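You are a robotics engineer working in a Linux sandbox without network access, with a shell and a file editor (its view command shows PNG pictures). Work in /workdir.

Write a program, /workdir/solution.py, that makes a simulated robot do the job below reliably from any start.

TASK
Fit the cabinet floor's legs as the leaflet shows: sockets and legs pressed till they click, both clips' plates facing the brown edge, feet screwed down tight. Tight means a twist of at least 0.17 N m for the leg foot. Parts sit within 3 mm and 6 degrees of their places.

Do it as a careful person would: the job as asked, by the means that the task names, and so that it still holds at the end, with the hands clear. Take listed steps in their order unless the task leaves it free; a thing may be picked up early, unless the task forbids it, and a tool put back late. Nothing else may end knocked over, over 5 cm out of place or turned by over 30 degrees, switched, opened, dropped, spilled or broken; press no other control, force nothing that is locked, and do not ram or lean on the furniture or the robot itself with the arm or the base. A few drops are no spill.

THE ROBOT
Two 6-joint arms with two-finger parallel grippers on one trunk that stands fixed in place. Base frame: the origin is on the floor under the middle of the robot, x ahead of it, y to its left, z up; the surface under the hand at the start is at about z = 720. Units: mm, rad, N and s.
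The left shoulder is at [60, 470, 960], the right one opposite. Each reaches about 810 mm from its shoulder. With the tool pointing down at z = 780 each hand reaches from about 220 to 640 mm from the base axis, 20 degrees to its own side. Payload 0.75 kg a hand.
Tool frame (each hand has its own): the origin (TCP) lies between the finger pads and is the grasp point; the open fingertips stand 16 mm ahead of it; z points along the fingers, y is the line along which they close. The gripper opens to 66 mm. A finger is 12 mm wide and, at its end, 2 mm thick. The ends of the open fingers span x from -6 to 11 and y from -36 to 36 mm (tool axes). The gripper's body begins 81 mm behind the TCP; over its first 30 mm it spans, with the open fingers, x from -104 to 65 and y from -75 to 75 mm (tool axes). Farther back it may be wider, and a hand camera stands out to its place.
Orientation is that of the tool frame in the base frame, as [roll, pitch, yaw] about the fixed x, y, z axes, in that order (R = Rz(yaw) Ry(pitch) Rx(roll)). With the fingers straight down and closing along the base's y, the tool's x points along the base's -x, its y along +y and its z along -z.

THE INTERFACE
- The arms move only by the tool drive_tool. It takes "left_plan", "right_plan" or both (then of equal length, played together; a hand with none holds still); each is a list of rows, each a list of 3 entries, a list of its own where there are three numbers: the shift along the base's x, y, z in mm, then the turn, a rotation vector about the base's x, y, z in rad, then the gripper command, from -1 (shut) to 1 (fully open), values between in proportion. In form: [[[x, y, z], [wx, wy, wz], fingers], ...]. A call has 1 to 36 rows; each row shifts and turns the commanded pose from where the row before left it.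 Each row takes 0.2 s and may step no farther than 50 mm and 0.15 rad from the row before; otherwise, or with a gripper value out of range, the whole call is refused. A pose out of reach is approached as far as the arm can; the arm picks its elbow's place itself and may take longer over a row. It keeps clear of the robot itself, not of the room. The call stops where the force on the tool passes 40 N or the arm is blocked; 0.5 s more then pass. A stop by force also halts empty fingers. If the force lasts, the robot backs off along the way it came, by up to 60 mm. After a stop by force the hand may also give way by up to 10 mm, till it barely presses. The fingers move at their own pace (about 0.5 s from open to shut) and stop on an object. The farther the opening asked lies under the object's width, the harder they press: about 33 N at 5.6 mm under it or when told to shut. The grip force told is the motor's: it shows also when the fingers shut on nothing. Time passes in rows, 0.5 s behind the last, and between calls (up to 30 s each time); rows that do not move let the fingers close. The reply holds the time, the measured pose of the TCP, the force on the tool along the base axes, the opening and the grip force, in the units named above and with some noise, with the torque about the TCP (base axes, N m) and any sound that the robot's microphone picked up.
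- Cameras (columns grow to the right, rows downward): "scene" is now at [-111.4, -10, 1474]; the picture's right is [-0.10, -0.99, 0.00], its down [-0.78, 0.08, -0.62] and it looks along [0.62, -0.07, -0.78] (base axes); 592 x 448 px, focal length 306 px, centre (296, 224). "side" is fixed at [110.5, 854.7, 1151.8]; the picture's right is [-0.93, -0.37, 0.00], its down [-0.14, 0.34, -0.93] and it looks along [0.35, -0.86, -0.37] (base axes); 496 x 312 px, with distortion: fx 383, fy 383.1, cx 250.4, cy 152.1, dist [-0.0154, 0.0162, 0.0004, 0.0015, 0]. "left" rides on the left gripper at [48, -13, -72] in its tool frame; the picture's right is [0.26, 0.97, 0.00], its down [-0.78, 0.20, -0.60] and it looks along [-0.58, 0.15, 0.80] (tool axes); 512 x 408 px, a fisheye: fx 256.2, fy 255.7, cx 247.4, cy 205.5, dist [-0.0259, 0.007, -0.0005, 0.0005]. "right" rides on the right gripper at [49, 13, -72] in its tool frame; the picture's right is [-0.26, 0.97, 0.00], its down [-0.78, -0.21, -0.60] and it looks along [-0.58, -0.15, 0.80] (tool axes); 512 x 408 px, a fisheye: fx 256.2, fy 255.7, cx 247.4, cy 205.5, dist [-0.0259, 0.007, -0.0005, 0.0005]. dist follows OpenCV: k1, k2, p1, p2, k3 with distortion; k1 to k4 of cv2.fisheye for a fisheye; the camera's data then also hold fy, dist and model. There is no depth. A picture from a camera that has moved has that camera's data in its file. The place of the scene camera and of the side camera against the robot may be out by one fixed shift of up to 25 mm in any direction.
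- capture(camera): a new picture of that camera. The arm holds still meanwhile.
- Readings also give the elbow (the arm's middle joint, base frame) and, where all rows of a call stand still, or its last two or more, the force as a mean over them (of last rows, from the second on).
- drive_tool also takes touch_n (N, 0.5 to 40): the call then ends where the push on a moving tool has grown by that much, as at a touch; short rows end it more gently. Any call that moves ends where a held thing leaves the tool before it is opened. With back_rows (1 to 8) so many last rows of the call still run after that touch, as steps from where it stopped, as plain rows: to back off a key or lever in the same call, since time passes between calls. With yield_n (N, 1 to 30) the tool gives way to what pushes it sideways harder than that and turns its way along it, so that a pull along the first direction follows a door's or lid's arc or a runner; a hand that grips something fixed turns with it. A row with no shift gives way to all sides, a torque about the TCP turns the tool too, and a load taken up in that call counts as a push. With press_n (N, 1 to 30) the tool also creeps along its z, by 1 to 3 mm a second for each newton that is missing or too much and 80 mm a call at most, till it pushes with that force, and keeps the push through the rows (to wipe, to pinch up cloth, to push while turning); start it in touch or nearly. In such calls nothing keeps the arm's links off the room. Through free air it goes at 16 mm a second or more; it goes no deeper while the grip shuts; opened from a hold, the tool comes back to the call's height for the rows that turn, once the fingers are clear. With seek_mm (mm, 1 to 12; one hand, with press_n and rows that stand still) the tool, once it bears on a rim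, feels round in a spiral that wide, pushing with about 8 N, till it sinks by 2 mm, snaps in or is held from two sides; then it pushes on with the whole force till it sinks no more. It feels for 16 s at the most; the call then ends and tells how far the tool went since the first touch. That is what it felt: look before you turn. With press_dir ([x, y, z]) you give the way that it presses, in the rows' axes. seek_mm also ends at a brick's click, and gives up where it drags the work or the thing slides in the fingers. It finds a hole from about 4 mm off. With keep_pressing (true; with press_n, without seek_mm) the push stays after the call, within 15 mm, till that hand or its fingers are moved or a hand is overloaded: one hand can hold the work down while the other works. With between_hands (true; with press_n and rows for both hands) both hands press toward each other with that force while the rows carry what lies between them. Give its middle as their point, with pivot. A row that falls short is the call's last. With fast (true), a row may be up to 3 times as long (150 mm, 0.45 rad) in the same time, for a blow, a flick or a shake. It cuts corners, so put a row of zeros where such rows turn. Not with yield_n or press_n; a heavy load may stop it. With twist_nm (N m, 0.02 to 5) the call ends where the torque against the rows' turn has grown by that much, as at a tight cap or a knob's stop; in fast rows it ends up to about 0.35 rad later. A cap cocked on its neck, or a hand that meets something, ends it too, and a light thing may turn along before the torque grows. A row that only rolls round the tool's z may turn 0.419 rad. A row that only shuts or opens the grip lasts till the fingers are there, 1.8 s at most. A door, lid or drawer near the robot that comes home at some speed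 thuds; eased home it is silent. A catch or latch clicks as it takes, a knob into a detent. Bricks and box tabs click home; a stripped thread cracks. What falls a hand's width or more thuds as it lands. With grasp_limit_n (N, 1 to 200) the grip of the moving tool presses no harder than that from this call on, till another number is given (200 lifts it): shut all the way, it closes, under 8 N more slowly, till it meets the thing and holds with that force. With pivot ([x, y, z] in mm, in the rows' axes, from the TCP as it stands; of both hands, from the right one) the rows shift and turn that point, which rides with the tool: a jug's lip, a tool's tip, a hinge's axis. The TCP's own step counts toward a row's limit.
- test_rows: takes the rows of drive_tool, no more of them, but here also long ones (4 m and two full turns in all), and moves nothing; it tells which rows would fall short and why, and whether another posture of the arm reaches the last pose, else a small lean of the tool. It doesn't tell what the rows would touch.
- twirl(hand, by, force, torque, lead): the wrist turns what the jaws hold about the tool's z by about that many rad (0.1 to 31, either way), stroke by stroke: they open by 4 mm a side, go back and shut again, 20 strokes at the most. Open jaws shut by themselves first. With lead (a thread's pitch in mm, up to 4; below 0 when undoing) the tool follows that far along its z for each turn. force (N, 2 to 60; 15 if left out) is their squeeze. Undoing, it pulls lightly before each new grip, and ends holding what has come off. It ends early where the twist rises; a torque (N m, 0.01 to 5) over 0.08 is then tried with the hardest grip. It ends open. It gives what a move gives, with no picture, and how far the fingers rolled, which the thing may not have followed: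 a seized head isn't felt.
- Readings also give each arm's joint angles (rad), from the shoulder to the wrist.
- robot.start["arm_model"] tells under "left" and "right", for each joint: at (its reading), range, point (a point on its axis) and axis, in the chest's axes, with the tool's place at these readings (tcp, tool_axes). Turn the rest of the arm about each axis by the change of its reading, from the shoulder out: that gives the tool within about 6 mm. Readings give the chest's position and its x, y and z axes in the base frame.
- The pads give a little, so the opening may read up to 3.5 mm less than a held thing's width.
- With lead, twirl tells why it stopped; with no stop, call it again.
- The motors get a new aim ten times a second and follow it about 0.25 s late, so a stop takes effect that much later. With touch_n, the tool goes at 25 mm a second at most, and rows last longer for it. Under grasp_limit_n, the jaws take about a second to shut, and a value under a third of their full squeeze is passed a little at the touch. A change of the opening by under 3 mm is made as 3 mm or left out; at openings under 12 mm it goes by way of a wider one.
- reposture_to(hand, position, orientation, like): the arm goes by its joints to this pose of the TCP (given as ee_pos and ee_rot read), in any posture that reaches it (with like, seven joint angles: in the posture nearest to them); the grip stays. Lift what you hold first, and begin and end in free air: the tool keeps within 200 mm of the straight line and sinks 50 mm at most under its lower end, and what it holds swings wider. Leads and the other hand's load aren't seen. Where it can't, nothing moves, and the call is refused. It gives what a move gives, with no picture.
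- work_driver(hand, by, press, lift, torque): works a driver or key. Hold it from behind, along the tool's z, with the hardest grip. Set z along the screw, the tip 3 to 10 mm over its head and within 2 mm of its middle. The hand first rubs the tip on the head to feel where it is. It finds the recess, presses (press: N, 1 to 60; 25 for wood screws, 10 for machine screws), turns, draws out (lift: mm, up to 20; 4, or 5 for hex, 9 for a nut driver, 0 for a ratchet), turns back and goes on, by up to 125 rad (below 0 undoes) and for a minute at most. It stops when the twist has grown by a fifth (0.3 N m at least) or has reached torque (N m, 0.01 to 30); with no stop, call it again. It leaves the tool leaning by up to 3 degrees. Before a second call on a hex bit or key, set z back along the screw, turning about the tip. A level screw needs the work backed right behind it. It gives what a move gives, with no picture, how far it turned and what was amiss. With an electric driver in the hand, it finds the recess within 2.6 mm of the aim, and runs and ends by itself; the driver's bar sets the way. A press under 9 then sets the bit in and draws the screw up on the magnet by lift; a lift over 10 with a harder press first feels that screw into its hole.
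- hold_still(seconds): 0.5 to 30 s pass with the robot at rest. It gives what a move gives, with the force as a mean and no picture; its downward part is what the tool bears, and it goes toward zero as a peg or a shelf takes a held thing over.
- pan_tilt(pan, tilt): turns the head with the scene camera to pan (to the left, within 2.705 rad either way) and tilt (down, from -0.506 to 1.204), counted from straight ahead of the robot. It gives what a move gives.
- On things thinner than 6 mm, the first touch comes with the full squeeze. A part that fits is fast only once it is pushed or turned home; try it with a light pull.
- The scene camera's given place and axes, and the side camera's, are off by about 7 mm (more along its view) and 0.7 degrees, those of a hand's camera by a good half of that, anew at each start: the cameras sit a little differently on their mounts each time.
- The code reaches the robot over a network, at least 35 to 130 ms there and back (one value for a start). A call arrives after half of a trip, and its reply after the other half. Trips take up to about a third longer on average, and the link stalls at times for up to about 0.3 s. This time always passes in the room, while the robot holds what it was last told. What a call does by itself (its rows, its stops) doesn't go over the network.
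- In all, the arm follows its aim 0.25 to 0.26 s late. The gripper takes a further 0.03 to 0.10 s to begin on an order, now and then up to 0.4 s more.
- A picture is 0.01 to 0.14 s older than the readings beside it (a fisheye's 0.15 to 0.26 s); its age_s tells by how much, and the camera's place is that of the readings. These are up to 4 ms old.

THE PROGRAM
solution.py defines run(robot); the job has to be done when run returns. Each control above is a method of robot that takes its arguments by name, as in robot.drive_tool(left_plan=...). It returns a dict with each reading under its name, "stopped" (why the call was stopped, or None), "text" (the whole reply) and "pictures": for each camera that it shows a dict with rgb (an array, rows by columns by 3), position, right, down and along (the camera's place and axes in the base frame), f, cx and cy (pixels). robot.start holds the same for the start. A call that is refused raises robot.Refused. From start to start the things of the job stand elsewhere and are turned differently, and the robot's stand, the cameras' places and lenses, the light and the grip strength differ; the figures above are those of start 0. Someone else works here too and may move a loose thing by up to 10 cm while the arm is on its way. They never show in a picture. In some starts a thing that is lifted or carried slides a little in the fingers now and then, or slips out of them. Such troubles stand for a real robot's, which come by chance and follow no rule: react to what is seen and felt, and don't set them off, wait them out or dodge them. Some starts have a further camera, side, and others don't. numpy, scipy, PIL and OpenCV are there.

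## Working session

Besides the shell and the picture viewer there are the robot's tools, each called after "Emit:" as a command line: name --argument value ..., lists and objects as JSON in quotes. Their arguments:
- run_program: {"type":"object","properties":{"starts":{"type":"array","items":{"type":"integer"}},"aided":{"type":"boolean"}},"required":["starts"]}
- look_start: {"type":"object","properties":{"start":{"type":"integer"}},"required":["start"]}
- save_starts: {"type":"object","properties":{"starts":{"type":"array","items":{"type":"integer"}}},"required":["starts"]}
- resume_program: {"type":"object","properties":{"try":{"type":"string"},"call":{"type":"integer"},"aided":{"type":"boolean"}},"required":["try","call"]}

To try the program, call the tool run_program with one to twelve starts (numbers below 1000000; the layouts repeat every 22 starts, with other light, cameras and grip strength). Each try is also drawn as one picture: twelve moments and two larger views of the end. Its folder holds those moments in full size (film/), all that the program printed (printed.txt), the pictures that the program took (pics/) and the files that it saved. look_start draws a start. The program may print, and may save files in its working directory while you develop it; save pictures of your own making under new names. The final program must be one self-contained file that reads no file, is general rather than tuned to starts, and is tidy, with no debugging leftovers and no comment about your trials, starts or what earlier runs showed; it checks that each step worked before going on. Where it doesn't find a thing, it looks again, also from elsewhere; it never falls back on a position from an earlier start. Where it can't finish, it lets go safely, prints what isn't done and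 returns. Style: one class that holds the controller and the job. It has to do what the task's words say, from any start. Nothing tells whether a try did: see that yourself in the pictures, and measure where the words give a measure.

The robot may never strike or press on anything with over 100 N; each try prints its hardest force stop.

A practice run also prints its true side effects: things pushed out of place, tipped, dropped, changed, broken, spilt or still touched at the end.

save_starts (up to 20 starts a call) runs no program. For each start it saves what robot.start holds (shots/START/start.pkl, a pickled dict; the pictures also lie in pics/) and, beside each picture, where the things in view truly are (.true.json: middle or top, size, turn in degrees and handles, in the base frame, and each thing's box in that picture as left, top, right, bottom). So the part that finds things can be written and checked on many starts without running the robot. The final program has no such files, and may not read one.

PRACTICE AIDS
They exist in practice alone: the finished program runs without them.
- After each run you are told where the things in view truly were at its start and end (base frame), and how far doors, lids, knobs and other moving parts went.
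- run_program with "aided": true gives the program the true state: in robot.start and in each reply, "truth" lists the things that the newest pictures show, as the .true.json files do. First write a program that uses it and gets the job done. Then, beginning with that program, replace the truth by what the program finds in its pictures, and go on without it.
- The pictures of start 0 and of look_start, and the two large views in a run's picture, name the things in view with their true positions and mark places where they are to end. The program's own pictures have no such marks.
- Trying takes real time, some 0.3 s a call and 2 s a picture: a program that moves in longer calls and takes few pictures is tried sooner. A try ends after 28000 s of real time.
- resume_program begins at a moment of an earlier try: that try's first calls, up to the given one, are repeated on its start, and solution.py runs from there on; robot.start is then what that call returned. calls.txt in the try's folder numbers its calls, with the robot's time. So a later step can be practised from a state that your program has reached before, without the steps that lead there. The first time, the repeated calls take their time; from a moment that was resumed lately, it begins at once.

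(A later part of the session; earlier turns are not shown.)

```bash
cd /workdir; cat src/c_parts.py
```

```text
# ---------------------------------------------------------------- the parts and the bench

PAD = np.array([3., 0, 7])
ALL_ROUND, HALF_ROUND, FINE_ROUND = range(0, 360, 30), range(0, 180, 15), range(0, 360, 15)


def grasp(height, spin, lean):
    """The tool's pose in a part's frame, with the middle of the pads at a height on the part's axis."""
    axes = pointing(spin, lean)
    return pose(height * Z - axes @ PAD, axes)


def resting(skin, axes):
    """The pose in which a part with these axes touches a level surface at the origin."""
    return pose(-(skin @ axes[2]).min() * Z, axes)


def part_kind(name, solids, rests, grips, tint=(1, 0, 0), spins=FINE_ROUND, **traits):
    """A kind of part; angles are in degrees.

    rests: how it can lie, as a tilt, a spin about its own axis and the headings to try.
    grips: where the fingers can take it, as its width there, the height on its axis and the tool's leans.
    puts: tilts at which it can be let go on the floor, each with the tilt at which it then comes to rest.
    fits: the spins at which it fits its place. seat: how high its middle then is above the floor.
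    entry: how much higher than that it first meets what it goes into.
    """
    skin = edge_points(solids, 1e3 * Y, 7)[0]
    lies = [[spun(heading * DEG) @ resting(skin, turn(tilt * DEG * Y) @ turn(spin * DEG * Z)) for heading in headings]
            for tilt, spin, headings in rests]
    ways = [(grasp(height, spin * DEG, lean * DEG), width, 0.4 * (lean < 0) + (lean / traits['easy_lean']) ** 2)
            for width, height, leans in grips for lean in sorted({*leans, *(-lean for lean in leans)}) for spin in spins]
    grasps = Record(**dict(zip(('T', 'width', 'cost'), map(np.array, zip(*ways)))))
    return Record(name=name, solids=solids, skin=skin, lies=lies, grasps=grasps, tint=tint, outline=outline, spacing=2.5,
                  **traits)


SOCKET = part_kind(
    'socket', [tube(28, -7, -3), tube(21, -4, 17, bore=17.5), tube(4.4, -17.3, -6, at=(0, PEG_OFFSET)),
               tube(4.4, -17.3, -6, at=(0, -PEG_OFFSET))],
    rests=[(0, 0, [0]), (24, 0, ALL_ROUND), (36, 0, ALL_ROUND), (109, 0, ALL_ROUND), (180, 0, [0])],
    grips=[(42, 9, range(0, 71, 10)), (56, -5, range(90, 161, 10))], easy_lean=60,
    puts=[(0, 0), (30, 30), (105, 109)], fits=(0, 180), seat=6.7, entry=10.6)
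LEG = part_kind(
    'leg', [tube(15.9, -37.4, 37.4)], tint=(1.6, 0, -0.8), rests=[(90, 0, HALF_ROUND), (0, 0, [0])],
    grips=[(32, 18, range(0, 71, 5)), (32, 0, range(60, 121, 10)), (32, -18, range(125, 151, 10))], easy_lean=200,
    puts=[(90, 90)], fits=FINE_ROUND, seat=42.7, entry=18.4)
CLIP = part_kind(
    'clip', [tube(20.6, -7, 7, bore=16.6, gap=45 * DEG), block([-28.1, -19.8, -6.3], [-25.1, 19.8, 6.3]),
             block([-25.2, -4.9, -6.5], [-18, 4.9, 6.5])], tint=(-0.4, 0, 1.2),
    rests=[(0, 0, FINE_ROUND), (90, 0, HALF_ROUND), (90, 180, HALF_ROUND), (90, 90, ALL_ROUND)],
    grips=[(41, 5, range(0, 71, 10))], spins=(-15, 0, 15, 165, 180, 195), easy_lean=35,
    puts=[(0, 0), (25, 0)], fits=(0,), seat=31.7, entry=55.4)
FOOT = part_kind(
    'foot', [tube(25.1, 3.6, 14.8), tube(9.8, -14.9, 5)],
    rests=[(0, 0, [0]), (50, 0, ALL_ROUND), (90, 0, ALL_ROUND), (180, 0, [0])],
    grips=[(50, 8, range(0, 91, 10)), (50, 2.5, range(120, 146, 5))], easy_lean=90,
    puts=[(0, 0), (50, 50), (70, 50), (76, 50)], fits=FINE_ROUND, seat=81, entry=14)
KINDS = (SOCKET, LEG, CLIP, FOOT)

TABLE_LEVEL, BOARD_LEVEL = -30., -18.
TABLE_LOW, TABLE_HIGH = np.array([-203., -578]), np.array([330., 578])
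BENCH = ([block([-400, -900, -80], [600, 900, TABLE_LEVEL]), block([-165, -440, -40], [155, 440, BOARD_LEVEL]),
          block([-FLOOR_HALF[0] - BROWN_EDGE, -FLOOR_HALF[1], -30], [*FLOOR_HALF, 0])]
         + [tube(19, -30, 0, at=(x, y)) for x in (80.25, -89.75) for y in (405, -405)]
         + [block([x - 6, y - 22.5, -30], [x + 6, y + 22.5, -6]) for x in (95.5, 64.5, -75, -106) for y in (255, -255)])
LEAFLET = Record(solids=[block([0, -210, -0.2], [297, 210, 0])], outline=outline, tint=WHITE_TINT, spacing=10)


# ---------------------------------------------------------------- clearances

def hand_points(opening):
    """Points on the hand in the tool's frame, and the room that each of them needs."""
    fingers = []
    for depth in (0, 4, 9, 15, 23, 32, 43, 56, 70, 85):
        front = 8.9 + 0.2 * depth if depth < 36 else 25
        thick = 2.1 + 0.44 * depth if depth < 36 else 34
        fingers += [(x, side * (opening / 2 + y), 15.5 - depth) for side in (1, -1) for y in (0, thick)
                    for x in (-0.9 - 0.37 * depth, 3, front)]
    boxes = (((-20, -75, -105), (25, 75, -81), (2, 9, 2)), ((44, -28, -92), (65, 28, -72), (2, 4, 2)),
             ((-108, -22, -143), (-62, 22, -101), (3, 3, 2)), ((-60, -30, -140), (25, 30, -105), (3, 3, 2)),
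             ((-35, -35, -235), (35, 35, -165), (2, 2, 2)))
    body = [np.array(low) + np.subtract(high, low) * index / np.subtract(counts, 1)
            for low, high, counts in boxes for index in np.ndindex(*counts)]
    points = np.array(fingers + body)
    return points, np.interp(-points[:, 2], [-15, 10, 70], [0, 2, 8])


def solid_set(bodies):
    """Bodies, each a list of solids with a pose, laid out for distance queries."""
    rows = [(apply(T, s.centre + (s.low + s.high) / 2 * Z), T[:3, :3], [s.radius, s.radius, (s.high - s.low) / 2], True)
            if s.radius else (apply(T, (s.low + s.high) / 2), T[:3, :3], (s.high - s.low) / 2, False)
            for solids, T in bodies for s in solids]
    return Record(**{key: np.array(column) for key, column in zip(('middle', 'axes', 'half', 'round'), zip(*rows))})


def distances(solids, points):
    """How far each point lies outside the nearest solid."""
    middle = points.mean(0)
    near = norm(solids.middle - middle) < norm(solids.half) + norm(points - middle).max() + 40
    local = np.abs((points - solids.middle[near, None]) @ solids.axes[near])
    is_round = solids.round[near]
    local[is_round, :, 0] = norm(local[is_round, :, :2])
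    local[is_round, :, 1] = 0
    beyond = local - solids.half[near, None]
    return (norm(np.maximum(beyond, 0)) + np.minimum(beyond.max(-1), 0)).min(0)



# ---------------------------------------------------------------- finding loose parts

CELL, MAP_LEVEL = 2.5, -5.
MAP = np.stack(np.meshgrid(np.arange(-330, 450, CELL), np.arange(-700, 700, CELL), [MAP_LEVEL], indexing='ij'), -1)[:, :, 0]
SKY = [turn(k * 2.4 * Z) @ turn(np.arcsin(np.sqrt((k + 0.5) / 14)) * Y) @ Z for k in range(12)]


def corners_of(low, high):
    return np.array([np.where(corner, high, low) for corner in np.ndindex(2, 2, 2)], float)


def support_level(point):
    """The height of the panel, board or table at a point in the floor's frame."""
    return max(s.high[2] for s in BENCH[:3] if s is BENCH[0] or (np.abs(point - (s.low + s.high) / 2) < (s.high - s.low) / 2)[:2].all())


def colour_maps(view, floor, white):
    """Maps of the bench from above, for grey and for orange: 1 on a part, -1 beside it and 0 where it isn't seen."""
    tone = np.log(view.rgb + 8) - white
    warmth, redness, light = tone[..., 0] - tone[..., 2], tone[..., 0] - tone[..., 1], view.rgb[..., 1]
    grey = (0.13 - warmth) / 0.05
    off_panel = Record(**{**vars(view), 'clear': np.ones_like(view.clear)})
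    hide(off_panel, apply(floor, corners_of(BENCH[2].low - 6, BENCH[2].high + [6, 6, 0])))
    panel = off_panel.clear == 0
    if (panel & (grey > 0) & (view.clear > 0)).sum() > 200:
        shade = light / np.percentile(light[panel & (grey > 0) & (view.clear > 0)], 80)
        on_white = np.maximum((0.47 - shade) / 0.06, np.minimum((-0.055 - warmth) / 0.025, (0.88 - shade) / 0.05))
        grey = np.where(panel, np.minimum(grey, on_white), grey)
    pixels = project(view, apply(floor, MAP))
    return [sample(np.clip(image, -1, 1).astype(np.float32), pixels) * is_clear(view, pixels)
            for image in (grey, np.minimum(redness - 0.33, warmth - 0.55) / 0.06)]


def silhouette(kind, T, eye, window):
    """Which cells of a window of the map a part covers, seen from the eye; all in the floor's frame."""
    rays = unit(MAP[window] - eye)
    hits = first_hit(kind.solids, apply(inverse(T), eye), rays.reshape(-1, 3) @ T[:3, :3])
    return np.isfinite(hits).reshape(rays.shape[:2]).astype(np.float32)


def match(colours, kind, T, eye, cell, search):
    """Slides a part's silhouette over the map. Returns how well it matches at best, and its pose there."""
    window, wider = (tuple(slice(c - half, c + half + 1) for c in cell) for half in (25, 25 + search))
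    inside = silhouette(kind, T, eye, window)
    border = cv2.dilate(inside, np.ones((5, 5))) - inside
    scores = (cv2.matchTemplate(colours[wider], inside, cv2.TM_CCORR)
              - cv2.matchTemplate(np.maximum(colours[wider], 0), border, cv2.TM_CCORR)) / (inside.sum() + 1)
    shift = np.array(np.unravel_index(scores.argmax(), scores.shape)) - search
    return scores.max(), shifted(T, [*shift * CELL, 0])


def shading_error(view, kind, T):
    """How far a part's picture differs from the shading that light from above would give it."""
    eye = apply(inverse(T), view.T[:3, 3])
    sideways = unit(np.cross(eye, [0.36, 0.48, 0.8]))
    rays = unit((np.argwhere(np.ones((33, 33))) - 16) * 2.6 @ [sideways, np.cross(sideways, unit(eye))] - eye)
    depths = first_hit(kind.solids, eye, rays)
    inner = cv2.erode(np.isfinite(depths).reshape(33, 33).astype(np.uint8), np.ones((2, 2))).ravel() > 0
    points = eye + rays[inner] * (depths[inner, None] - 0.3)
    pixels = project(view, apply(T, points))
    points, pixels = points[is_clear(view, pixels)], pixels[is_clear(view, pixels)]
    if len(points) < 20:
        return 1.
    lit = np.mean([np.isinf(first_hit(kind.solids, points, np.tile(way @ T[:3, :3], (len(points), 1)))) for way in SKY], 0)
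    misfit = np.log(sample(view.rgb, pixels)[:, 2] + 10) - 0.6 * np.log(lit + 0.12)
    return np.abs(misfit - np.median(misfit)).mean()


def appraise(view, floor, colours, cell, kind, start, level):
    """Fits a part to the picture from a rough pose on the bench and judges how well it explains what is seen."""
    eye = apply(inverse(floor), view.T[:3, 3])
    scale = view.focal[0] / norm(start[:3, 3] - eye)
    spread = [8, 8, 4, *[(12 if kind is CLIP or kind is LEG else 7) * DEG] * 3]
    fit = fit_pose([view], kind, floor @ start, spread, np.maximum(np.array([7, 5, 3, 2, 1]) * scale, 2))
    T = inverse(floor) @ fit.T
    cover = match(colours, kind, T, eye, cell, 1)[0]
    if cover < 0.4 or fit.score < 0.3:
        return None
    height = T[2, 3] + (kind.skin @ T[2, :3]).min() - level
    tilt = angle_between(T[:3, 2], Z)
    oddness = min(abs(tilt - angle_between(lies[0][:3, 2], Z)) for lies in kind.lies) if kind is FOOT else 0
    merit = cover + fit.score + fit.agrees.sum() / 330 - (height / 25) ** 2 - (oddness / (35 * DEG)) ** 2
    if kind is not CLIP:
        merit -= 2.5 * shading_error(view, kind, fit.T)
    shown = is_clear(view, project(view, apply(fit.T, kind.skin * 1.1))).mean()
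    return Record(kind=kind, T=fit.T, merit=merit, quality=(merit + 0.3 * min(scale, 1.5)) * shown ** 3, known=0.)


def recognise(view, floor, colours, kinds, cell):
    """The kind and pose of part that best explain the picture around a cell of the map, or None."""
    eye, spot = apply(inverse(floor), view.T[:3, 3]), MAP[cell]

    def on_sight_line(z):
        return eye + (spot - eye) * (z - eye[2]) / (spot[2] - eye[2])

    def best_of(starts):
        parts = [appraise(view, floor, colours, cell, kind, T, level) for kind, T in starts]
        return max(filter(None, parts), key=lambda part: part.merit, default=None)

    level, guesses = support_level(on_sight_line(support_level(spot) + 15)), []
    for kind in kinds:
        for lies in kind.lies:
            tries = [match(colours, kind, pose(on_sight_line(level + T[2, 3]), T[:3, :3]), eye, cell, 9) for T in lies]
            guesses += [(cover, kind, T) for cover, T in sorted(tries, key=lambda found: -found[0])[:3]]
    guesses.sort(key=lambda guess: -guess[0])
    part = best_of((kind, T) for cover, kind, T in guesses[:12] if cover > max(0.25, guesses[0][0] - 0.35))
    if part is None or part.quality < 0.7:
        return part
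    sways = [np.r_[0, 0, 0, axis * 15 * DEG] for axis in (0 * X, X, -X, Y, -Y)]
    return best_of((part.kind, nudged(inverse(floor) @ part.T, sway)) for sway in sways) or part


def find_parts(view, floor, maps):
    """The loose parts that a picture shows."""
    eye, parts = apply(inverse(floor), view.T[:3, 3]), []
    below = (eye + (MAP - eye) * (TABLE_LEVEL + 15 - eye[2]) / (MAP_LEVEL - eye[2]))[..., :2]
    in_range = ((norm(MAP - eye) < min(430, 2.3 * (eye[2] - MAP_LEVEL))) & (np.abs(MAP[..., :2] - [60, 0]) < [290, 600]).all(-1)
                & (below > TABLE_LOW - 10).all(-1) & (below < TABLE_HIGH + 10).all(-1))
    for colours, kinds, least in zip(maps, ((SOCKET, LEG, FOOT), (CLIP,)), (0.45, 0.12)):
        colours, open_cells = colours.copy(), in_range.astype(np.uint8)
        for _ in range(14):
            density = cv2.GaussianBlur(np.maximum(colours, 0), (0, 0), 5) * open_cells
            cell = np.unravel_index(density.argmax(), density.shape)
            if density[cell] < least:
                break
            part = recognise(view, floor, colours, kinds, cell)
            cv2.circle(open_cells, (int(cell[1]), int(cell[0])), 6 if part else 13, 0, -1)
            if part:
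                window = tuple(slice(c - 34, c + 35) for c in cell)
                covered = cv2.dilate(silhouette(part.kind, inverse(floor) @ part.T, eye, window), np.ones((3, 3)))
                colours[window] *= 1 - covered
                where = apply(inverse(floor), part.T[:3, 3])[:2]
                if (all(norm(part.T[:3, 3] - other.T[:3, 3]) > 25 for other in parts)
                        and (where > TABLE_LOW - 5).all() and (where < TABLE_HIGH + 5).all()):
                    parts.append(part)
    return parts


def is_gone(view, floor, maps, part):
    """Whether the picture shows bare bench where a part should be."""
    eye, middle = apply(inverse(floor), [view.T[:3, 3], part.T[:3, 3]])
    if norm(middle - eye) > min(430, 2.5 * (eye[2] - middle[2])):
        return False
    cell = np.round((eye + (middle - eye) * (MAP_LEVEL - eye[2]) / (middle[2] - eye[2]) - MAP[0, 0])[:2] / CELL).astype(int)
    window = tuple(slice(max(c - 25, 0), c + 26) for c in cell)
    inside = silhouette(part.kind, inverse(floor) @ part.T, eye, window)
    return (maps[part.kind is CLIP][window] * inside).sum() < -0.55 * inside.sum()


def bore_evidence(view, T):
    """Positive if the picture shows that a leg's +z end is the open one, negative if it shows the opposite."""
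    eye = apply(inverse(T), view.T[:3, 3])
    end, a = np.sign(eye[2]), np.arange(24) * np.pi / 12
    face = end * LEG.solids[0].high * Z
    facing = unit(eye - face)[2] * end
    middle, rim = (project(view, apply(T, face + radius * np.c_[np.cos(a), np.sin(a), 0 * a])) for radius in (5, 13))
    if facing < 0.3 or not is_clear(view, np.r_[middle, rim]).all():
        return 0.
    middle, rim = (np.median(sample(view.rgb, pixels)[:, 1]) + 5 for pixels in (middle, rim))
    return end * np.clip((0.8 - middle / rim) / 0.2, -1, 1) * min(facing * view.focal[0] / norm(eye - face) / 0.6, 1)


def sight_pegs(view, T):
    """How far a socket seen side on is spun from the pose T, how doubtful that is and whether the pegs show clearly."""
    bare = Record(**{**vars(SOCKET), 'solids': SOCKET.solids[:2]})
    spread = [4, 4, 4, 2 * DEG, 2 * DEG, 2 * DEG]
    body = max((fit_pose([view], bare, shifted(T, T[:3, 2] * along), spread, (12, 8, 5, 3, 2, 2), T) for along in (-4, 0, 4)),
               key=lambda fit: fit.score).T
    covariance = np.diag([0.5] * 3 + [DEG] * 3) ** 2
    covariance[3:, 3:] += np.outer(body[:3, 2], body[:3, 2]) * (10 * DEG) ** 2
    fits = []
    for spin in range(0, 180, 12):
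        fit = fit_pose([view], SOCKET, body @ spun(spin * DEG), covariance, (5, 3, 2, 2))
        on_pegs = (apply(inverse(fit.T), fit.edges.points)[:, 2] < -7.5) & fit.edges.bounding
        fit.merit, fit.spin = (fit.agrees[on_pegs] - 0.4).sum(), wrap(heading_of((inverse(T) @ fit.T)[:, 0]), np.pi)
        fits.append(fit)
    best = max(fits, key=lambda fit: fit.merit)
    rival = max((fit.merit for fit in fits if abs(wrap(fit.spin - best.spin, np.pi)) > 8 * DEG), default=0)
    doubt = np.sqrt(body[:3, 2] @ np.linalg.inv(best.information + np.linalg.inv(covariance))[3:, 3:] @ body[:3, 2])
    return Record(spin=best.spin, doubt=doubt, clear=best.merit > max(rival + 1, 3), merit=best.merit, rival=rival, fit=best)
```

```bash
cd /workdir; cat src/d_control.py
```

```text
# ---------------------------------------------------------------- the controller and the job

FLOOR_Z = 750.
FULL_OPENING, STAND_OFF = 66., 55.
WELL_SEEN, SURE = 1.15, 0.45
PITCH, TIGHT = 3., 0.27
SIGHT = unit([0, -0.37, 1])
RUN_UP = np.array([0.7, 2.3, 1.2, 0.8, 1.3, 0.9]) * DEG
HOME = np.array([0.35, -0.55, 1.75, 0, 1.6, 0])
SURVEYS = (((-150, 100, 0), (-150, 400, 0), (-80, 520, 90), (130, 500, 90), (170, 330, 0), (0, 400, -90), (0, 250, -90),
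            (20, 90, 0)),
           ((40, 60, -45), (-170, 40, 0), (-170, 250, 20), (-130, 470, 0), (20, 520, 0), (0, 330, 0), (190, 470, 0),
            (170, 270, -60)))
SPARE_SPOTS = [np.array([x, y, 0.]) for x in (-65, -15, 35) for y in (-80, -40, 0, 40, 80)]


class LegFitter:

    def __init__(self, robot):
        self.robot = robot
        self.arms = [self.make_arm('left', 1), self.make_arm('right', -1)]
        self.floor = self.rough_floor = None
        self.sightings, self.calibration = [], np.zeros(30)
        self.leaflet, self.loose, self.last_seen = None, [], []
        self.places = [Record(kind=kind, hole=hole, local=pose(HOLES[hole] + kind.seat * Z), arm=self.arms[hole % 2],
                              filled=False, done=False)
                       for kind in KINDS for hole in (3, 1, 2, 0) if kind is not CLIP or HOLES[hole, 0] < 0]
        self.take_in(robot.start)

    def make_arm(self, name, side):
        start = self.robot.start
        shoulder = np.round(np.add(start['arm_model'][name]['point'][1], start['chest position']))
        camera = Rotation.from_matrix([[0.256 * side, -0.776, -0.5765], [0.9667, 0.2055 * side, 0.1527 * side],
                                       [0, -0.5963, 0.8028]]).as_matrix()
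        mount = pose([48.8, -13 * side, -72.1], camera)
        return Record(name=name, side=side, shoulder=shoulder, mount=mount, nominal_mount=mount, fingers=None,
                      offsets=np.zeros(6), lead=np.zeros(6), grip=FULL_OPENING, held=None, parked=False, whites=[])

    # ------------------------------------------------------------ moving

    def take_in(self, reply):
        for arm in self.arms:
            axes = Rotation.from_euler('xyz', reply[arm.name + '_ee_rot']).as_matrix()
            arm.q = solve(arm.shoulder, pose(reply[arm.name + '_ee_pos'], axes))
            arm.force = np.array(reply[arm.name + '_ft_force'], float)
            arm.opening = float(reply[arm.name + '_opening'])
        return reply

    def tool(self, arm):
        """Where the tool truly is, as far as the calibration knows."""
        return forward(arm.shoulder, arm.q + arm.offsets)

    def posture(self, arm, T):
        """The joint readings at which the tool has this pose."""
        return solve(arm.shoulder, T) - arm.offsets

    def strain(self, arm, T):
        """How awkward a tool pose is for the arm (for each of an array of them); inf where it must not go."""
        q, span = self.posture(arm, T), norm(wrist_span(arm.shoulder, T))
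        slack = np.stack([(594 - span) / 40, (span - 200) / 60, (q[..., 4] - 0.24) / 0.3, (2.3 - np.abs(q[..., 3])) / 0.8,
                          (q - JOINT_LOW - 0.12).min(-1) / 0.3, (JOINT_HIGH - q - 0.12).min(-1) / 0.3])
        return np.where(slack.min(0) < 0, np.inf, (np.maximum(1 - slack, 0) ** 2).sum(0))

    def drive(self, arm, rows, **options):
        arm.parked = False
        for first in range(0, len(rows), 36):
            before = self.tool(arm)
            reply = self.take_in(self.robot.drive_tool(**{arm.name + '_plan': rows[first:first + 36]}, **options))
            if arm.held and (arm.opening < arm.held.width - 8 or 'left the tool' in (reply['stopped'] or '')):
                self.last_seen, name = [self.tool(arm)[:3, 3], before[:3, 3]], arm.held.kind.name
                arm.held, arm.lead = None, np.zeros(6)
                raise RuntimeError(f'the {name} slipped out of the fingers')
            if reply['stopped']:
                break
        return reply

    def rows_between(self, arm, aim, goal, count=1):
        """Rows, count or more, that take the commanded joints straight from one aim to another."""
        while True:
            poses = [forward(arm.shoulder, q) for q in np.linspace(aim, goal, count + 1)]
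            steps = np.array([difference(b, a) for a, b in zip(poses, poses[1:])])
            excess = max(norm(steps[:, :3]).max() / 36, norm(steps[:, 3:]).max() / 0.13,
                         np.abs(goal - aim).max() / count / 0.13)
            if excess <= 1:
                return [[s[:3].tolist(), s[3:].tolist(), arm.grip / FULL_OPENING * 2 - 1] for s in steps]
            count = int(count * excess) + 1

    def still(self, arm, count=1):
        return [[[0, 0, 0], [0, 0, 0], arm.grip / FULL_OPENING * 2 - 1]] * count

    def follow(self, arm, postures, rest=1, **options):
        """Drives through postures, with each joint's command leading it by its play and its droop."""
        start, lead = arm.q, arm.lead
        reached, aim, rows = start, self.aim_of(arm), []
        for q in postures:
            moves = np.abs(q - reached) > 0.04 * DEG
            lead, reached = np.where(moves, np.sign(q - reached) * PLAY, lead), np.where(moves, q, reached)
            goal = reached - droop(arm.shoulder, q) + lead
            rows += self.rows_between(arm, aim, goal)
            aim = goal
        reply = self.drive(arm, rows + self.still(arm, rest), **options)
        went = (np.abs(arm.q - start) > 0.25 * DEG) & (np.sign(arm.q - start) == np.sign(lead))
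        arm.lead = np.where(went, lead, np.clip(aim - arm.q + droop(arm.shoulder, arm.q), -PLAY, PLAY))
        return reply

    def aim_of(self, arm):
        """The joints' present commands."""
        return arm.q - droop(arm.shoulder, arm.q) + arm.lead

    def steer(self, arm, stages, rest=1, **options):
        """Takes the joints' commands through stages, each an aim and the least number of rows to it. For use in touch."""
        aim, rows = self.aim_of(arm), []
        for goal, count in stages:
            rows += self.rows_between(arm, aim, goal, count)
            aim = goal
        reply = self.drive(arm, rows + self.still(arm, rest), **options)
        arm.lead = np.zeros(6) if reply['stopped'] else aim - arm.q + droop(arm.shoulder, arm.q)
        return reply

    def bear(self, arm, goal, force, at, count=3):
        """Aims at a pose while pushing at a point: each joint's command leads by as much as the force bends it."""
        q = self.posture(arm, goal)
        lead = bend(arm.shoulder, q, force, at)
        return self.steer(arm, [(q - droop(arm.shoulder, q) + lead + PLAY * np.tanh(lead / PLAY), count)], 2)

    def home_in(self, arm, goal, tip, within, aim=None, tries=7):
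        """Comes down to a pose with slow run-ups, till a point of the tool is close to its mark. Returns the aim.

        Each joint arrives the way it turns in a descent, so that the tool can go on down without swerving.
        """
        q = self.posture(arm, goal)
        way = np.where(self.posture(arm, shifted(goal, -Z)) < q, -1, 1)
        aim = q - droop(arm.shoulder, q) + way * PLAY if aim is None else aim
        for attempt in range(tries):
            back = aim - way * RUN_UP
            self.steer(arm, [(np.where(np.arange(6) == 1, back, self.aim_of(arm)), 2), (back, 2), (aim, 9)])
            error = apply(self.tool(arm), tip) - apply(goal, tip)
            if attempt == tries - 1 or (norm(error[:2]) < within + 0.06 * attempt and abs(error[2]) < 1.4
                                        and norm(difference(self.tool(arm), goal)[3:]) < 0.8 * DEG):
                break
            aim = aim + max(0.85 ** (attempt + 1), 0.6) * (q - arm.q)
        return aim

    def sink(self, arm, by, rows):
        """Lowers the commands, and with them the tool or its push."""
        q = self.posture(arm, shifted(self.tool(arm), -by * Z))
        return self.steer(arm, [(q - droop(arm.shoulder, q) + arm.lead, rows)])

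    def line(self, arm, goal, step=10.):
        """Postures along the straight way to a pose."""
        start = self.tool(arm)
        way = difference(goal, start)
        count = int(max(norm(way[:3]), norm(way[3:]) * 200) / step) + 1
        return self.posture(arm, np.array([nudged(start, way * (k + 1) / count) for k in range(count)]))

    def glide(self, arm, goal, rest=1):
        return self.follow(arm, self.line(arm, goal), rest)

    def obstacles(self, without=None):
        bodies = [(BENCH, self.floor), ([self.leaflet.solid], self.floor @ self.leaflet.local)]
        bodies += [(place.kind.solids, self.floor @ place.local) for place in self.places if place.filled]
        return solid_set(bodies + [(part.kind.solids, part.T) for part in self.loose if part is not without])

    def room(self, obstacles, poses, opening, load=None):
        """The spare room around the hand, and what it holds, at each of some tool poses."""
        points, needed = hand_points(opening)
        if load is not None:
            points = np.r_[points, apply(load.T, load.kind.skin)]
            needed = np.r_[needed, np.zeros(len(load.kind.skin))]
        poses = np.asarray(poses)
        placed = points @ poses[:, :3, :3].transpose(0, 2, 1) + poses[:, None, :3, 3]
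        return np.concatenate([(distances(obstacles, batch.reshape(-1, 3)).reshape(len(batch), -1) - needed).min(1)
                               for batch in np.array_split(placed, len(placed) // 12 + 1)])

    def travel(self, arm, goal, rest=2):
        """Goes to a pose in the open, lifting the arm at the shoulder no more than the way needs."""
        ends = np.array([arm.q, goal if np.ndim(goal) == 1 else self.posture(arm, goal)])
        obstacles, best = self.obstacles(), (-np.inf, None)

        def tools(postures):
            return [forward(arm.shoulder, q + arm.offsets) for q in postures]

        def room_at(postures):
            return self.room(obstacles, tools(postures), max(arm.opening, arm.grip), arm.held).min()

        where = np.array([T[:3, 3] - arm.shoulder for T in tools(ends)])
        wanted = np.array([min(room_at([q]) - 1, 18) for q in ends])
        for rise in (0, 25, 50, 75, 100, 130, 170, 220):
            lifted = ends.copy()
            lifted[:, 1] -= np.maximum(where[:, 2].min() + rise - where[:, 2], 0) / norm(where[:, :2])
            count = int(np.abs(lifted[1] - lifted[0]) @ [500, 500, 400, 150, 200, 100] / 20) + 2
            spare = min(room_at(np.linspace(ends[0], lifted[0], 6)) - wanted[0],
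                        room_at(np.linspace(ends[1], lifted[1], 6)) - wanted[1],
                        room_at(np.linspace(*lifted, count)) - (wanted.min() if count < 5 else 16))
            if spare > best[0]:
                best = spare, lifted
            if spare >= 0:
                break
        way = [q for q, end in zip(best[1], ends) if norm(q - end) > 0.01 for _ in range(2)]
        if self.follow(arm, way + [ends[1]], rest)['stopped']:
            raise RuntimeError(f'the {arm.name} arm was stopped on its way')

    def settle(self, arm, goal, within=0.8, tries=5):
        """Corrects the tool's pose till it is close to the goal. Returns how far off it stays."""
        q = self.posture(arm, goal)
        for attempt in range(tries + 1):
            error = difference(self.tool(arm), goal)
            error = np.hypot(norm(error[:3]), 60 * norm(error[3:]))
            if error < within or attempt == tries:
                return error
            self.follow(arm, [q])

    def set_fingers(self, arm, opening, **options):
        arm.grip = float(np.clip(opening, 0, FULL_OPENING))
        return self.drive(arm, self.still(arm), **options)

    def park(self, arm):
        if not arm.parked:
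            home, arm.grip = HOME * [arm.side, 1, 1, 1, 1, 1], FULL_OPENING
            self.follow(arm, [home], rest=0) if self.floor is None else self.travel(arm, home, rest=0)
            arm.parked = True

    def other(self, arm):
        return self.arms[arm.side > 0]

    # ------------------------------------------------------------ seeing

    def look(self, arm):
        """A picture from the hand's camera, with the fingers masked out."""
        view = make_view(self.robot.capture(camera=arm.name)['pictures'][arm.name])
        view.q, view.tool = arm.q, self.tool(arm)
        view.T = view.tool @ arm.mount
        view.bare = view.clear.copy()
        for side in (1, -1):
            for corners in finger_hulls(arm.opening, side):
                hide(view, apply(view.tool, corners))
        return view

    def find_mount(self, arm, view):
        """Finds how the camera sits on the hand from where it sees the open fingers."""
        shape = Record(outline=finger_outline, opening=arm.opening)
        bare = Record(**{**vars(view), 'clear': view.bare, 'T': arm.mount})
        spread = [6, 6, 6, 0.5 * DEG, 0.5 * DEG, 0.5 * DEG]
        fits = [fit_pose([bare], shape, pose((np.array(at) - 1) * 5.), spread, (12, 8, 5, 3, 2, 2), pose())
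                for at in np.ndindex(3, 3, 3)]
        return max(fits, key=lambda fit: fit.score)

    def assembly(self):
        return floor_shape([(place.kind, place.local) for place in self.places if place.filled])

    def sight_floor(self, view, rough):
        """The floor's pose as this picture shows it."""
        shape = self.assembly()
        if not rough:
            return fit_pose([view], shape, self.floor, [4, 4, 4, DEG, DEG, DEG], (6, 4, 3, 2, 2))
        found = search_floor(view, self.floor, 60, np.arange(-9, 10, 3) * DEG)
        spread = [30, 30, 30, 6 * DEG, 6 * DEG, 6 * DEG]
        fits = [fit_pose([view], shape, start, spread, (reach, reach, 10, 7, 5, 3, 2, 2))
                for start in (found, self.floor) for reach in (10, 20)]
        return max(fits, key=lambda fit: fit.agrees.sum())

    def note_sighting(self, arm, view, fit):
        """Keeps a sight of the floor for the calibration, weighted by how well it fixes each direction."""
        lever = np.eye(6)
        lever[:3, 3:] = np.cross(fit.T[:3, 3] - view.T[:3, 3], np.eye(3))
        unmodelled = lever @ np.diag([0.7] * 3 + [0.15 * DEG] * 3) ** 2 @ lever.T
        covariance = np.linalg.inv(fit.information + np.diag([1e-3] * 3 + [50] * 3)) + unmodelled
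        self.sightings.append(Record(arm=arm, q=view.q, seen=inverse(view.T) @ fit.T,
                                     weight=np.linalg.inv(np.linalg.cholesky(covariance))))

    def adjust(self):
        """Fits the floor's pose, the joints' offsets and the cameras' mounts to all sightings."""
        spread = np.r_[15, 15, 1.5, 1e-6, 1e-6, 3 * DEG, ([2 * DEG] * 6 + [5] * 3 + [0.4 * DEG] * 3) * 2]

        def misfits(x):
            values = (x * spread).reshape(5, 6)
            self.floor, errors = nudged(self.rough_floor, values[0]), [x]
            for arm, offsets, mount in zip(self.arms, values[1::2], values[2::2]):
                arm.offsets, arm.mount = offsets, nudged(arm.nominal_mount, mount)
                if arm.fingers is not None:
                    errors.append(difference(arm.mount @ arm.fingers, pose()) / ([0.3] * 3 + [0.6 * DEG] * 3))
            for s in self.sightings:
                floor = forward(s.arm.shoulder, s.q + s.arm.offsets) @ s.arm.mount @ s.seen
                errors.append(s.weight @ difference(floor, self.floor))
            return np.concatenate(errors)

        self.calibration = least_squares(misfits, self.calibration, loss='soft_l1', f_scale=2., xtol=1e-4).x
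        return misfits(self.calibration)

    def find_floor(self):
        """Finds the floor roughly with the scene camera, turning the head if need be."""
        level = pose([480, 0, FLOOR_Z])
        for pan, tilt in ((0, 0.95), (0.3, 0.8), (-0.3, 0.8)):
            self.robot.pan_tilt(pan=pan, tilt=tilt)
            view = make_view(self.robot.capture(camera='scene')['pictures']['scene'])
            found = search_floor(view, level, 200, np.arange(-24, 25, 3) * DEG)
            fit = fit_pose([view], floor_shape(), found, [20, 20, 20, 0.7 * DEG, 0.7 * DEG, 3 * DEG], (6, 4, 3, 2, 2))
            if fit.score > 0.35:
                self.rough_floor = self.floor = pose([*fit.T[:2, 3], FLOOR_Z]) @ spun(heading_of(fit.T[:, 0]))
                self.find_leaflet(view, fit.T)
                return True
        return False

    def find_leaflet(self, view, floor):
        """Notes where the leaflet leans behind the floor; unless it is seen, a wider space is kept clear."""
        starts = [pose([172, y, -25], turn(-60 * DEG * Y)) for y in range(-80, 81, 16)]
        best = max((fit_pose([view], LEAFLET, floor @ start, [6, 12, 3, DEG, DEG, DEG], (5, 3, 2)) for start in starts),
                   key=lambda fit: fit.score)
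        seen = best.score > 0.45
        half = 216 if seen else 280
        self.leaflet = Record(solid=block([-8, -half, -60], [305, half, 6]),
                              local=inverse(floor) @ best.T if seen else starts[5])

    def calibrate(self, arm):
        """Looks at the floor from several postures to learn how the arm's readings are off."""
        good = 0
        for x, y, z, heading, lean in ((-50, 110, 110, -20, 0), (-60, 90, 70, 25, 25), (-70, 130, 60, -80, 35),
                                       (0, 140, 60, -20, 35), (-60, 150, 50, 70, 10), (-50, 100, 50, -110, 15),
                                       (10, 170, 90, -45, 25), (-90, 170, 45, 20, 45), (-80, 150, 130, -30, 0),
                                       (-100, 130, 80, 0, 15), (-70, 180, 80, -60, 10)):
            goal = self.floor @ pose([x, y * arm.side, z], pointing(heading * arm.side * DEG, lean * DEG))
            if np.isinf(self.strain(arm, goal)) or good >= 7:
                continue
            self.travel(arm, goal)
            view = self.look(arm)
            if arm.fingers is None:
                fingers = self.find_mount(arm, view)
                if fingers.score > 0.6:
                    arm.fingers = inverse(arm.mount) @ fingers.T
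            fit = self.sight_floor(view, rough=good < 3)
            if fit.score > 0.5 and fit.count > 80:
                good += 1
                self.note_sighting(arm, view, fit)
                self.adjust()
                arm.whites.append(white_of(view, fit.T))
        return good >= 4 and arm.fingers is not None


    def vantage(self, arm, target, distance, headings, leans):
        """The least awkward tool pose from which the camera sees a point above the fingers, or None."""
        sight = arm.mount[:3, :3] @ SIGHT
        options = [(pointing(heading, lean), 0.3 * abs(wrap(heading - headings[0])) + 0.5 * abs(lean - leans[0]))
                   for heading in headings for lean in leans]
        poses = np.array([pose(target - axes @ (arm.mount[:3, 3] + distance * sight), axes) for axes, _ in options])
        costs, obstacles = self.strain(arm, poses) + [cost for _, cost in options], self.obstacles()
        for k in np.argsort(costs)[:np.isfinite(costs).sum()]:
            if self.room(obstacles, [poses[k]], FULL_OPENING)[0] > 12:
                return poses[k]
        return None
```

```bash
cd /workdir; cat src/e_stock.py src/f_plan.py
```

```text
    # ------------------------------------------------------------ keeping track of the loose parts

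    def take_stock(self, arm):
        """Takes a picture and brings the list of loose parts up to date with it."""
        view = self.look(arm)
        sheet = apply(self.leaflet.local, corners_of(self.leaflet.solid.low * [1, 1, 0], self.leaflet.solid.high))
        hide(view, apply(self.floor, np.r_[sheet, sheet * [1, 1, 0] + TABLE_LEVEL * Z]))
        for place in self.places:
            if place.filled:
                hide(view, apply(self.floor @ place.local, place.kind.skin[::3] * 1.15))
        maps = colour_maps(view, self.floor, np.median(arm.whites, 0))
        found = find_parts(view, self.floor, maps)
        self.loose = [part for part in self.loose if not is_gone(view, self.floor, maps, part)
                      or any(norm(part.T[:3, 3] - new.T[:3, 3]) < 25 for new in found)]
        for new in found:
            part = min(self.loose, key=lambda old: norm(old.T[:3, 3] - new.T[:3, 3]), default=None)
            if part is None or norm(part.T[:3, 3] - new.T[:3, 3]) > 30:
                part = Record(**vars(new))
                self.loose.append(part)
            self.merge(part, new)
            if part.kind is LEG and new.kind is LEG and new.quality > 0.9:
                self.note_open_end(part, bore_evidence(view, new.T) * np.sign(new.T[:3, 2] @ part.T[:3, 2]))
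        return view

    def merge(self, part, new):
        """Takes a new sight of a part over if it is the better one, keeping what is known of the way round it lies."""
        T = new.T
        if new.kind is CLIP and T[2, 2] < 0 or new.kind is LEG and T[:3, 2] @ part.T[:3, 2] < 0:
            T = T @ FLIP
        same = (new.kind is part.kind and norm(T[:3, 3] - part.T[:3, 3]) < 15
                and angle_between(T[:3, 2], part.T[:3, 2]) < 42 * DEG)
        if same and new.kind is not CLIP and (part.known or new.kind is not SOCKET):
            T = pose(T[:3, 3], swing(part.T[:3, 2], T[:3, 2]) @ part.T[:3, :3])
        if new.quality >= part.quality:
            part.kind, part.T, part.quality, part.known = new.kind, T, new.quality, part.known * same

    def note_open_end(self, leg, evidence):
        leg.known += evidence
        if leg.known < 0:
            leg.T, leg.known = leg.T @ FLIP, -leg.known

    def look_at(self, target, distance, headings, leans=(0, -15, 15, 30, 45)):
        """Takes stock from a view of a point, with the hand that is better placed for it."""
        for arm in sorted(self.arms, key=lambda arm: norm(arm.shoulder - target)):
            goal = self.vantage(arm, target, distance, np.array(headings), np.array(leans) * DEG)
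            if goal is not None:
                self.park(self.other(arm))
                arm.grip = FULL_OPENING
                self.travel(arm, goal)
                return self.take_stock(arm)
        return None

    def examine(self, part, attempt):
        """Looks closely at a part, at a leg along its length, and from another side at each attempt."""
        if part.kind is LEG and abs(part.T[2, 2]) < 0.7:
            along = heading_of(part.T[:, 2]) + attempt * np.pi
            headings = along + np.array([0, 20, -20, 180, 160, 200, 40, -40, 140, 220]) * DEG
            self.look_at(part.T[:3, 3], 170, headings, (25, 35, 15))
        else:
            self.look_at(part.T[:3, 3], 180, (0, 1.2, -1.2)[attempt % 3] + np.array([0, 30, -30, 60, -60, 90, -90]) * DEG)

    def clear_doubts(self):
        """Looks again at whatever was seen only poorly, and forgets it if it doesn't show."""
        for attempt in range(2):
            for part in list(self.loose):
                if part.quality < WELL_SEEN and self.is_loose(part):
                    self.examine(part, attempt)
        self.loose = [part for part in self.loose if part.quality > 0.7]

    def is_loose(self, part):
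        return any(part is other for other in self.loose)

    def shortfall(self, kinds=KINDS):
        return sum(max(sum(place.kind is kind and not place.filled for place in self.places)
                       - sum(part.kind is kind for part in self.loose), 0) for kind in kinds)

    def search(self, kinds=KINDS, thorough=False):
        """Looks for missing parts: first where they were last seen, then over the whole table from two sets of views."""
        nearby = [(np.r_[point[:2], FLOOR_Z - 10], heading) for heading in (0, -1.2, 1.2) for point in self.last_seen]
        tours = [[(apply(self.floor, [x, y * side, -20]), heading * side * DEG) for side in (1, -1) for x, y, heading in spots]
                 for spots in SURVEYS]
        self.last_seen = []
        for tour in [nearby] + tours:
            for target, heading in tour:
                if not thorough and not self.shortfall(kinds):
                    self.clear_doubts()
                    if not self.shortfall(kinds):
                        return
                self.look_at(target, 280, heading + np.array([0, 15, -15, 30, -30, 50, -50]) * DEG)
            if tour:
                self.clear_doubts()
                thorough = False

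    # ------------------------------------------------------------ planning

    def effort(self, arm, T, rise):
        """The cost of working at tool poses, from which the hand must also be able to back away and to rise."""
        backed, raised = T @ pose(-STAND_OFF * Z), shifted(T, rise * Z)
        lean, slant = np.arccos(np.clip(-T[..., 2, 2], -1, 1)), np.abs(T[..., 2, 1])
        cost = self.strain(arm, T) + (self.strain(arm, backed) + self.strain(arm, raised)) / 2
        return np.where((lean < 72 * DEG) & (slant < 0.55), cost + (lean / (55 * DEG)) ** 4 + (slant / 0.4) ** 2, np.inf)

    def tightness(self, obstacles, poses, width):
        """The cost of going in along the fingers to each of some tool poses, and the opening to do it with."""
        costs, openings = [], np.minimum(width + np.array([18, 11]), FULL_OPENING)
        for opening, surcharge in zip(openings, (0, 0.5)):
            room = np.min([self.room(obstacles, poses @ pose(-back * Z), opening) for back in (0, 14, 32, STAND_OFF)], 0)
            costs.append(np.where(room > -1.5, surcharge + 0.1 * np.maximum(4 - room, 0) ** 2, np.inf))
        return np.min(costs, 0), openings[np.argmin(costs, 0)]

    def holds(self, arm, part, wanted):
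        """The holds that an arm can take on a loose part, of those wanted, or the one that it has on the part it holds."""
        if part is arm.held:
            return Record(T=inverse(part.T)[None], width=np.array([part.width]), cost=np.zeros(1), opening=np.zeros(1))
        grasps, obstacles = part.kind.grasps, self.obstacles(without=part)
        poses = part.T @ grasps.T
        cost, opening = np.where(wanted, grasps.cost + self.effort(arm, poses, 40), np.inf), np.zeros(len(poses))
        for width in set(grasps.width[np.isfinite(cost)]):
            chosen = np.isfinite(cost) & (grasps.width == width)
            surcharge, opening[chosen] = self.tightness(obstacles, poses[chosen], width)
            cost[chosen] += surcharge
        keep = np.isfinite(cost)
        return Record(T=grasps.T[keep], width=grasps.width[keep], cost=cost[keep], opening=opening[keep])

    def routes(self, arm, part, holds, goals, costs, limit=150):
        """Yields ways to bring a part to a goal, cheapest first. goals and costs have a row a goal and a column a hold."""
        obstacles, costs = self.obstacles(without=part), costs + holds.cost
        order = np.argsort(costs, axis=None)[:min(np.isfinite(costs).sum(), limit)]
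        queue = [(costs.flat[k], k, False) for k in order]
        while queue:
            cost, k, checked = heapq.heappop(queue)
            row, column = np.unravel_index(k, costs.shape)
            if checked:
                yield Record(cost=cost, arm=arm, part=part, grasp=holds.T[column], width=holds.width[column],
                             opening=holds.opening[column], goal=goals[row, column], row=row)
                continue
            cost += self.tightness(obstacles, (goals[row, column] @ holds.T[column])[None], holds.width[column])[0][0]
            if np.isfinite(cost):
                heapq.heappush(queue, (cost, k, True))

    def fitting_costs(self, place, grasps, any_spin=False):
        """The poses in which a part fits a place, and the cost of setting it there with each of some grasps."""
        kind = place.kind
        goals = np.array([self.floor @ place.local @ spun(spin * DEG) for spin in (FINE_ROUND if any_spin else kind.fits)])
        goals = np.repeat(goals[:, None], len(grasps), 1)
        return goals, self.effort(place.arm, goals @ grasps, kind.entry + 15)

    def plan_fitting(self, part, place):
        """The best way to take a part straight to its place, or None."""
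        middle, any_spin = apply(self.floor, place.local[:3, 3]), part.kind is SOCKET and not part.known
        if any(other is not part and norm(other.T[:2, 3] - middle[:2]) < 45 for other in self.loose):
            return None
        holds = self.holds(place.arm, part, np.isfinite(self.fitting_costs(place, part.kind.grasps.T, any_spin)[1].min(0)))
        if not len(holds.T):
            return None
        goals, costs = self.fitting_costs(place, holds.T, any_spin)
        if any_spin:
            costs = costs + 2 * np.isinf(costs).mean(0) + 0.3 * np.isin(FINE_ROUND, SOCKET.fits, invert=True)[:, None]
        return next(self.routes(place.arm, part, holds, goals, costs), None)

    def plan_put(self, arm, part, place):
        """The best way to lay a part on the floor so that it can then be fitted, or at least lies better; or None."""
        kind, holds = part.kind, self.holds(arm, part, True)
        if not len(holds.T):
            return None
        others = [other.T[:2, 3] for other in self.loose if other is not part]
        others += [apply(self.floor, other.local[:3, 3])[:2] for other in self.places if other.filled]
        spots = [spot for spot in apply(self.floor, SPARE_SPOTS) if all(norm(spot[:2] - other) > 80 for other in others)]
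        tilt_now = angle_between((self.tool(arm) @ part.T if part is arm.held else part.T)[:3, 2], Z)
        level = np.array([spun(np.pi / 2 - heading_of(T[:, 1])) for T in holds.T])
        best = None
        for put, rest in kind.puts:
            any_spin = kind is SOCKET and (put > 0 or not part.known)
            onward = kind.grasps.cost + self.fitting_costs(place, kind.grasps.T, any_spin)[1].min(0)
            usable = np.isfinite(onward)
            bases = np.array([pose(spot) @ spun(heading * DEG) for spot in spots for heading in FINE_ROUND]).reshape(-1, 4, 4)
            lying = bases @ resting(kind.skin, turn(rest * DEG * Y))
            onward = (self.effort(place.arm, lying[:, None] @ kind.grasps.T[usable], 40) + onward[usable]).min(1, initial=np.inf)
            onward = np.minimum(onward, 15 + rest / 20 if rest * DEG < tilt_now - 25 * DEG else np.inf)
            lying, bases, onward = (values[np.isfinite(onward)] for values in (lying, bases, onward))
            spins = [level, level @ spun(np.pi)] if put else [level * 0 + np.eye(4)]
            goals = np.concatenate([(bases @ resting(kind.skin, turn(put * DEG * Y)))[:, None] @ spin for spin in spins])
            costs = self.effort(arm, goals @ holds.T, 40) + np.tile(onward, len(spins))[:, None] + (put - rest) / 30
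            tried = set()
            for route in self.routes(arm, part, holds, goals, costs, 400):
                row = route.row % len(bases)
                if best and route.cost >= best.cost or len(tried) >= 8:
                    break
                if row not in tried and (onward[row] >= 15 or self.could_fit(part, lying[row], not any_spin, place)):
                    best = route
                tried.add(row)
        return best

    def could_fit(self, part, T, known, place):
        """Whether a part could be taken straight to its place if it lay at T."""
        loose, moved = self.loose, Record(kind=part.kind, T=T, known=known)
        self.loose = [other for other in loose if other is not part]
        route = self.plan_fitting(moved, place)
        self.loose = loose
        return route is not None

    def plan_next(self, place):
        """The best loose part for a place and the way to take it: straight there, or else by way of the floor."""
        parts = [part for part in self.loose if part.kind is place.kind]
        routes = [route for route in (self.plan_fitting(part, place) for part in parts) if route]
        if not routes or min(route.cost for route in routes) > 9:
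            routes += filter(None, (self.plan_put(arm, part, place) for part in parts for arm in self.arms))
        return min(routes, key=lambda route: route.cost + 2 * getattr(route.part, 'misses', 0), default=None)
```

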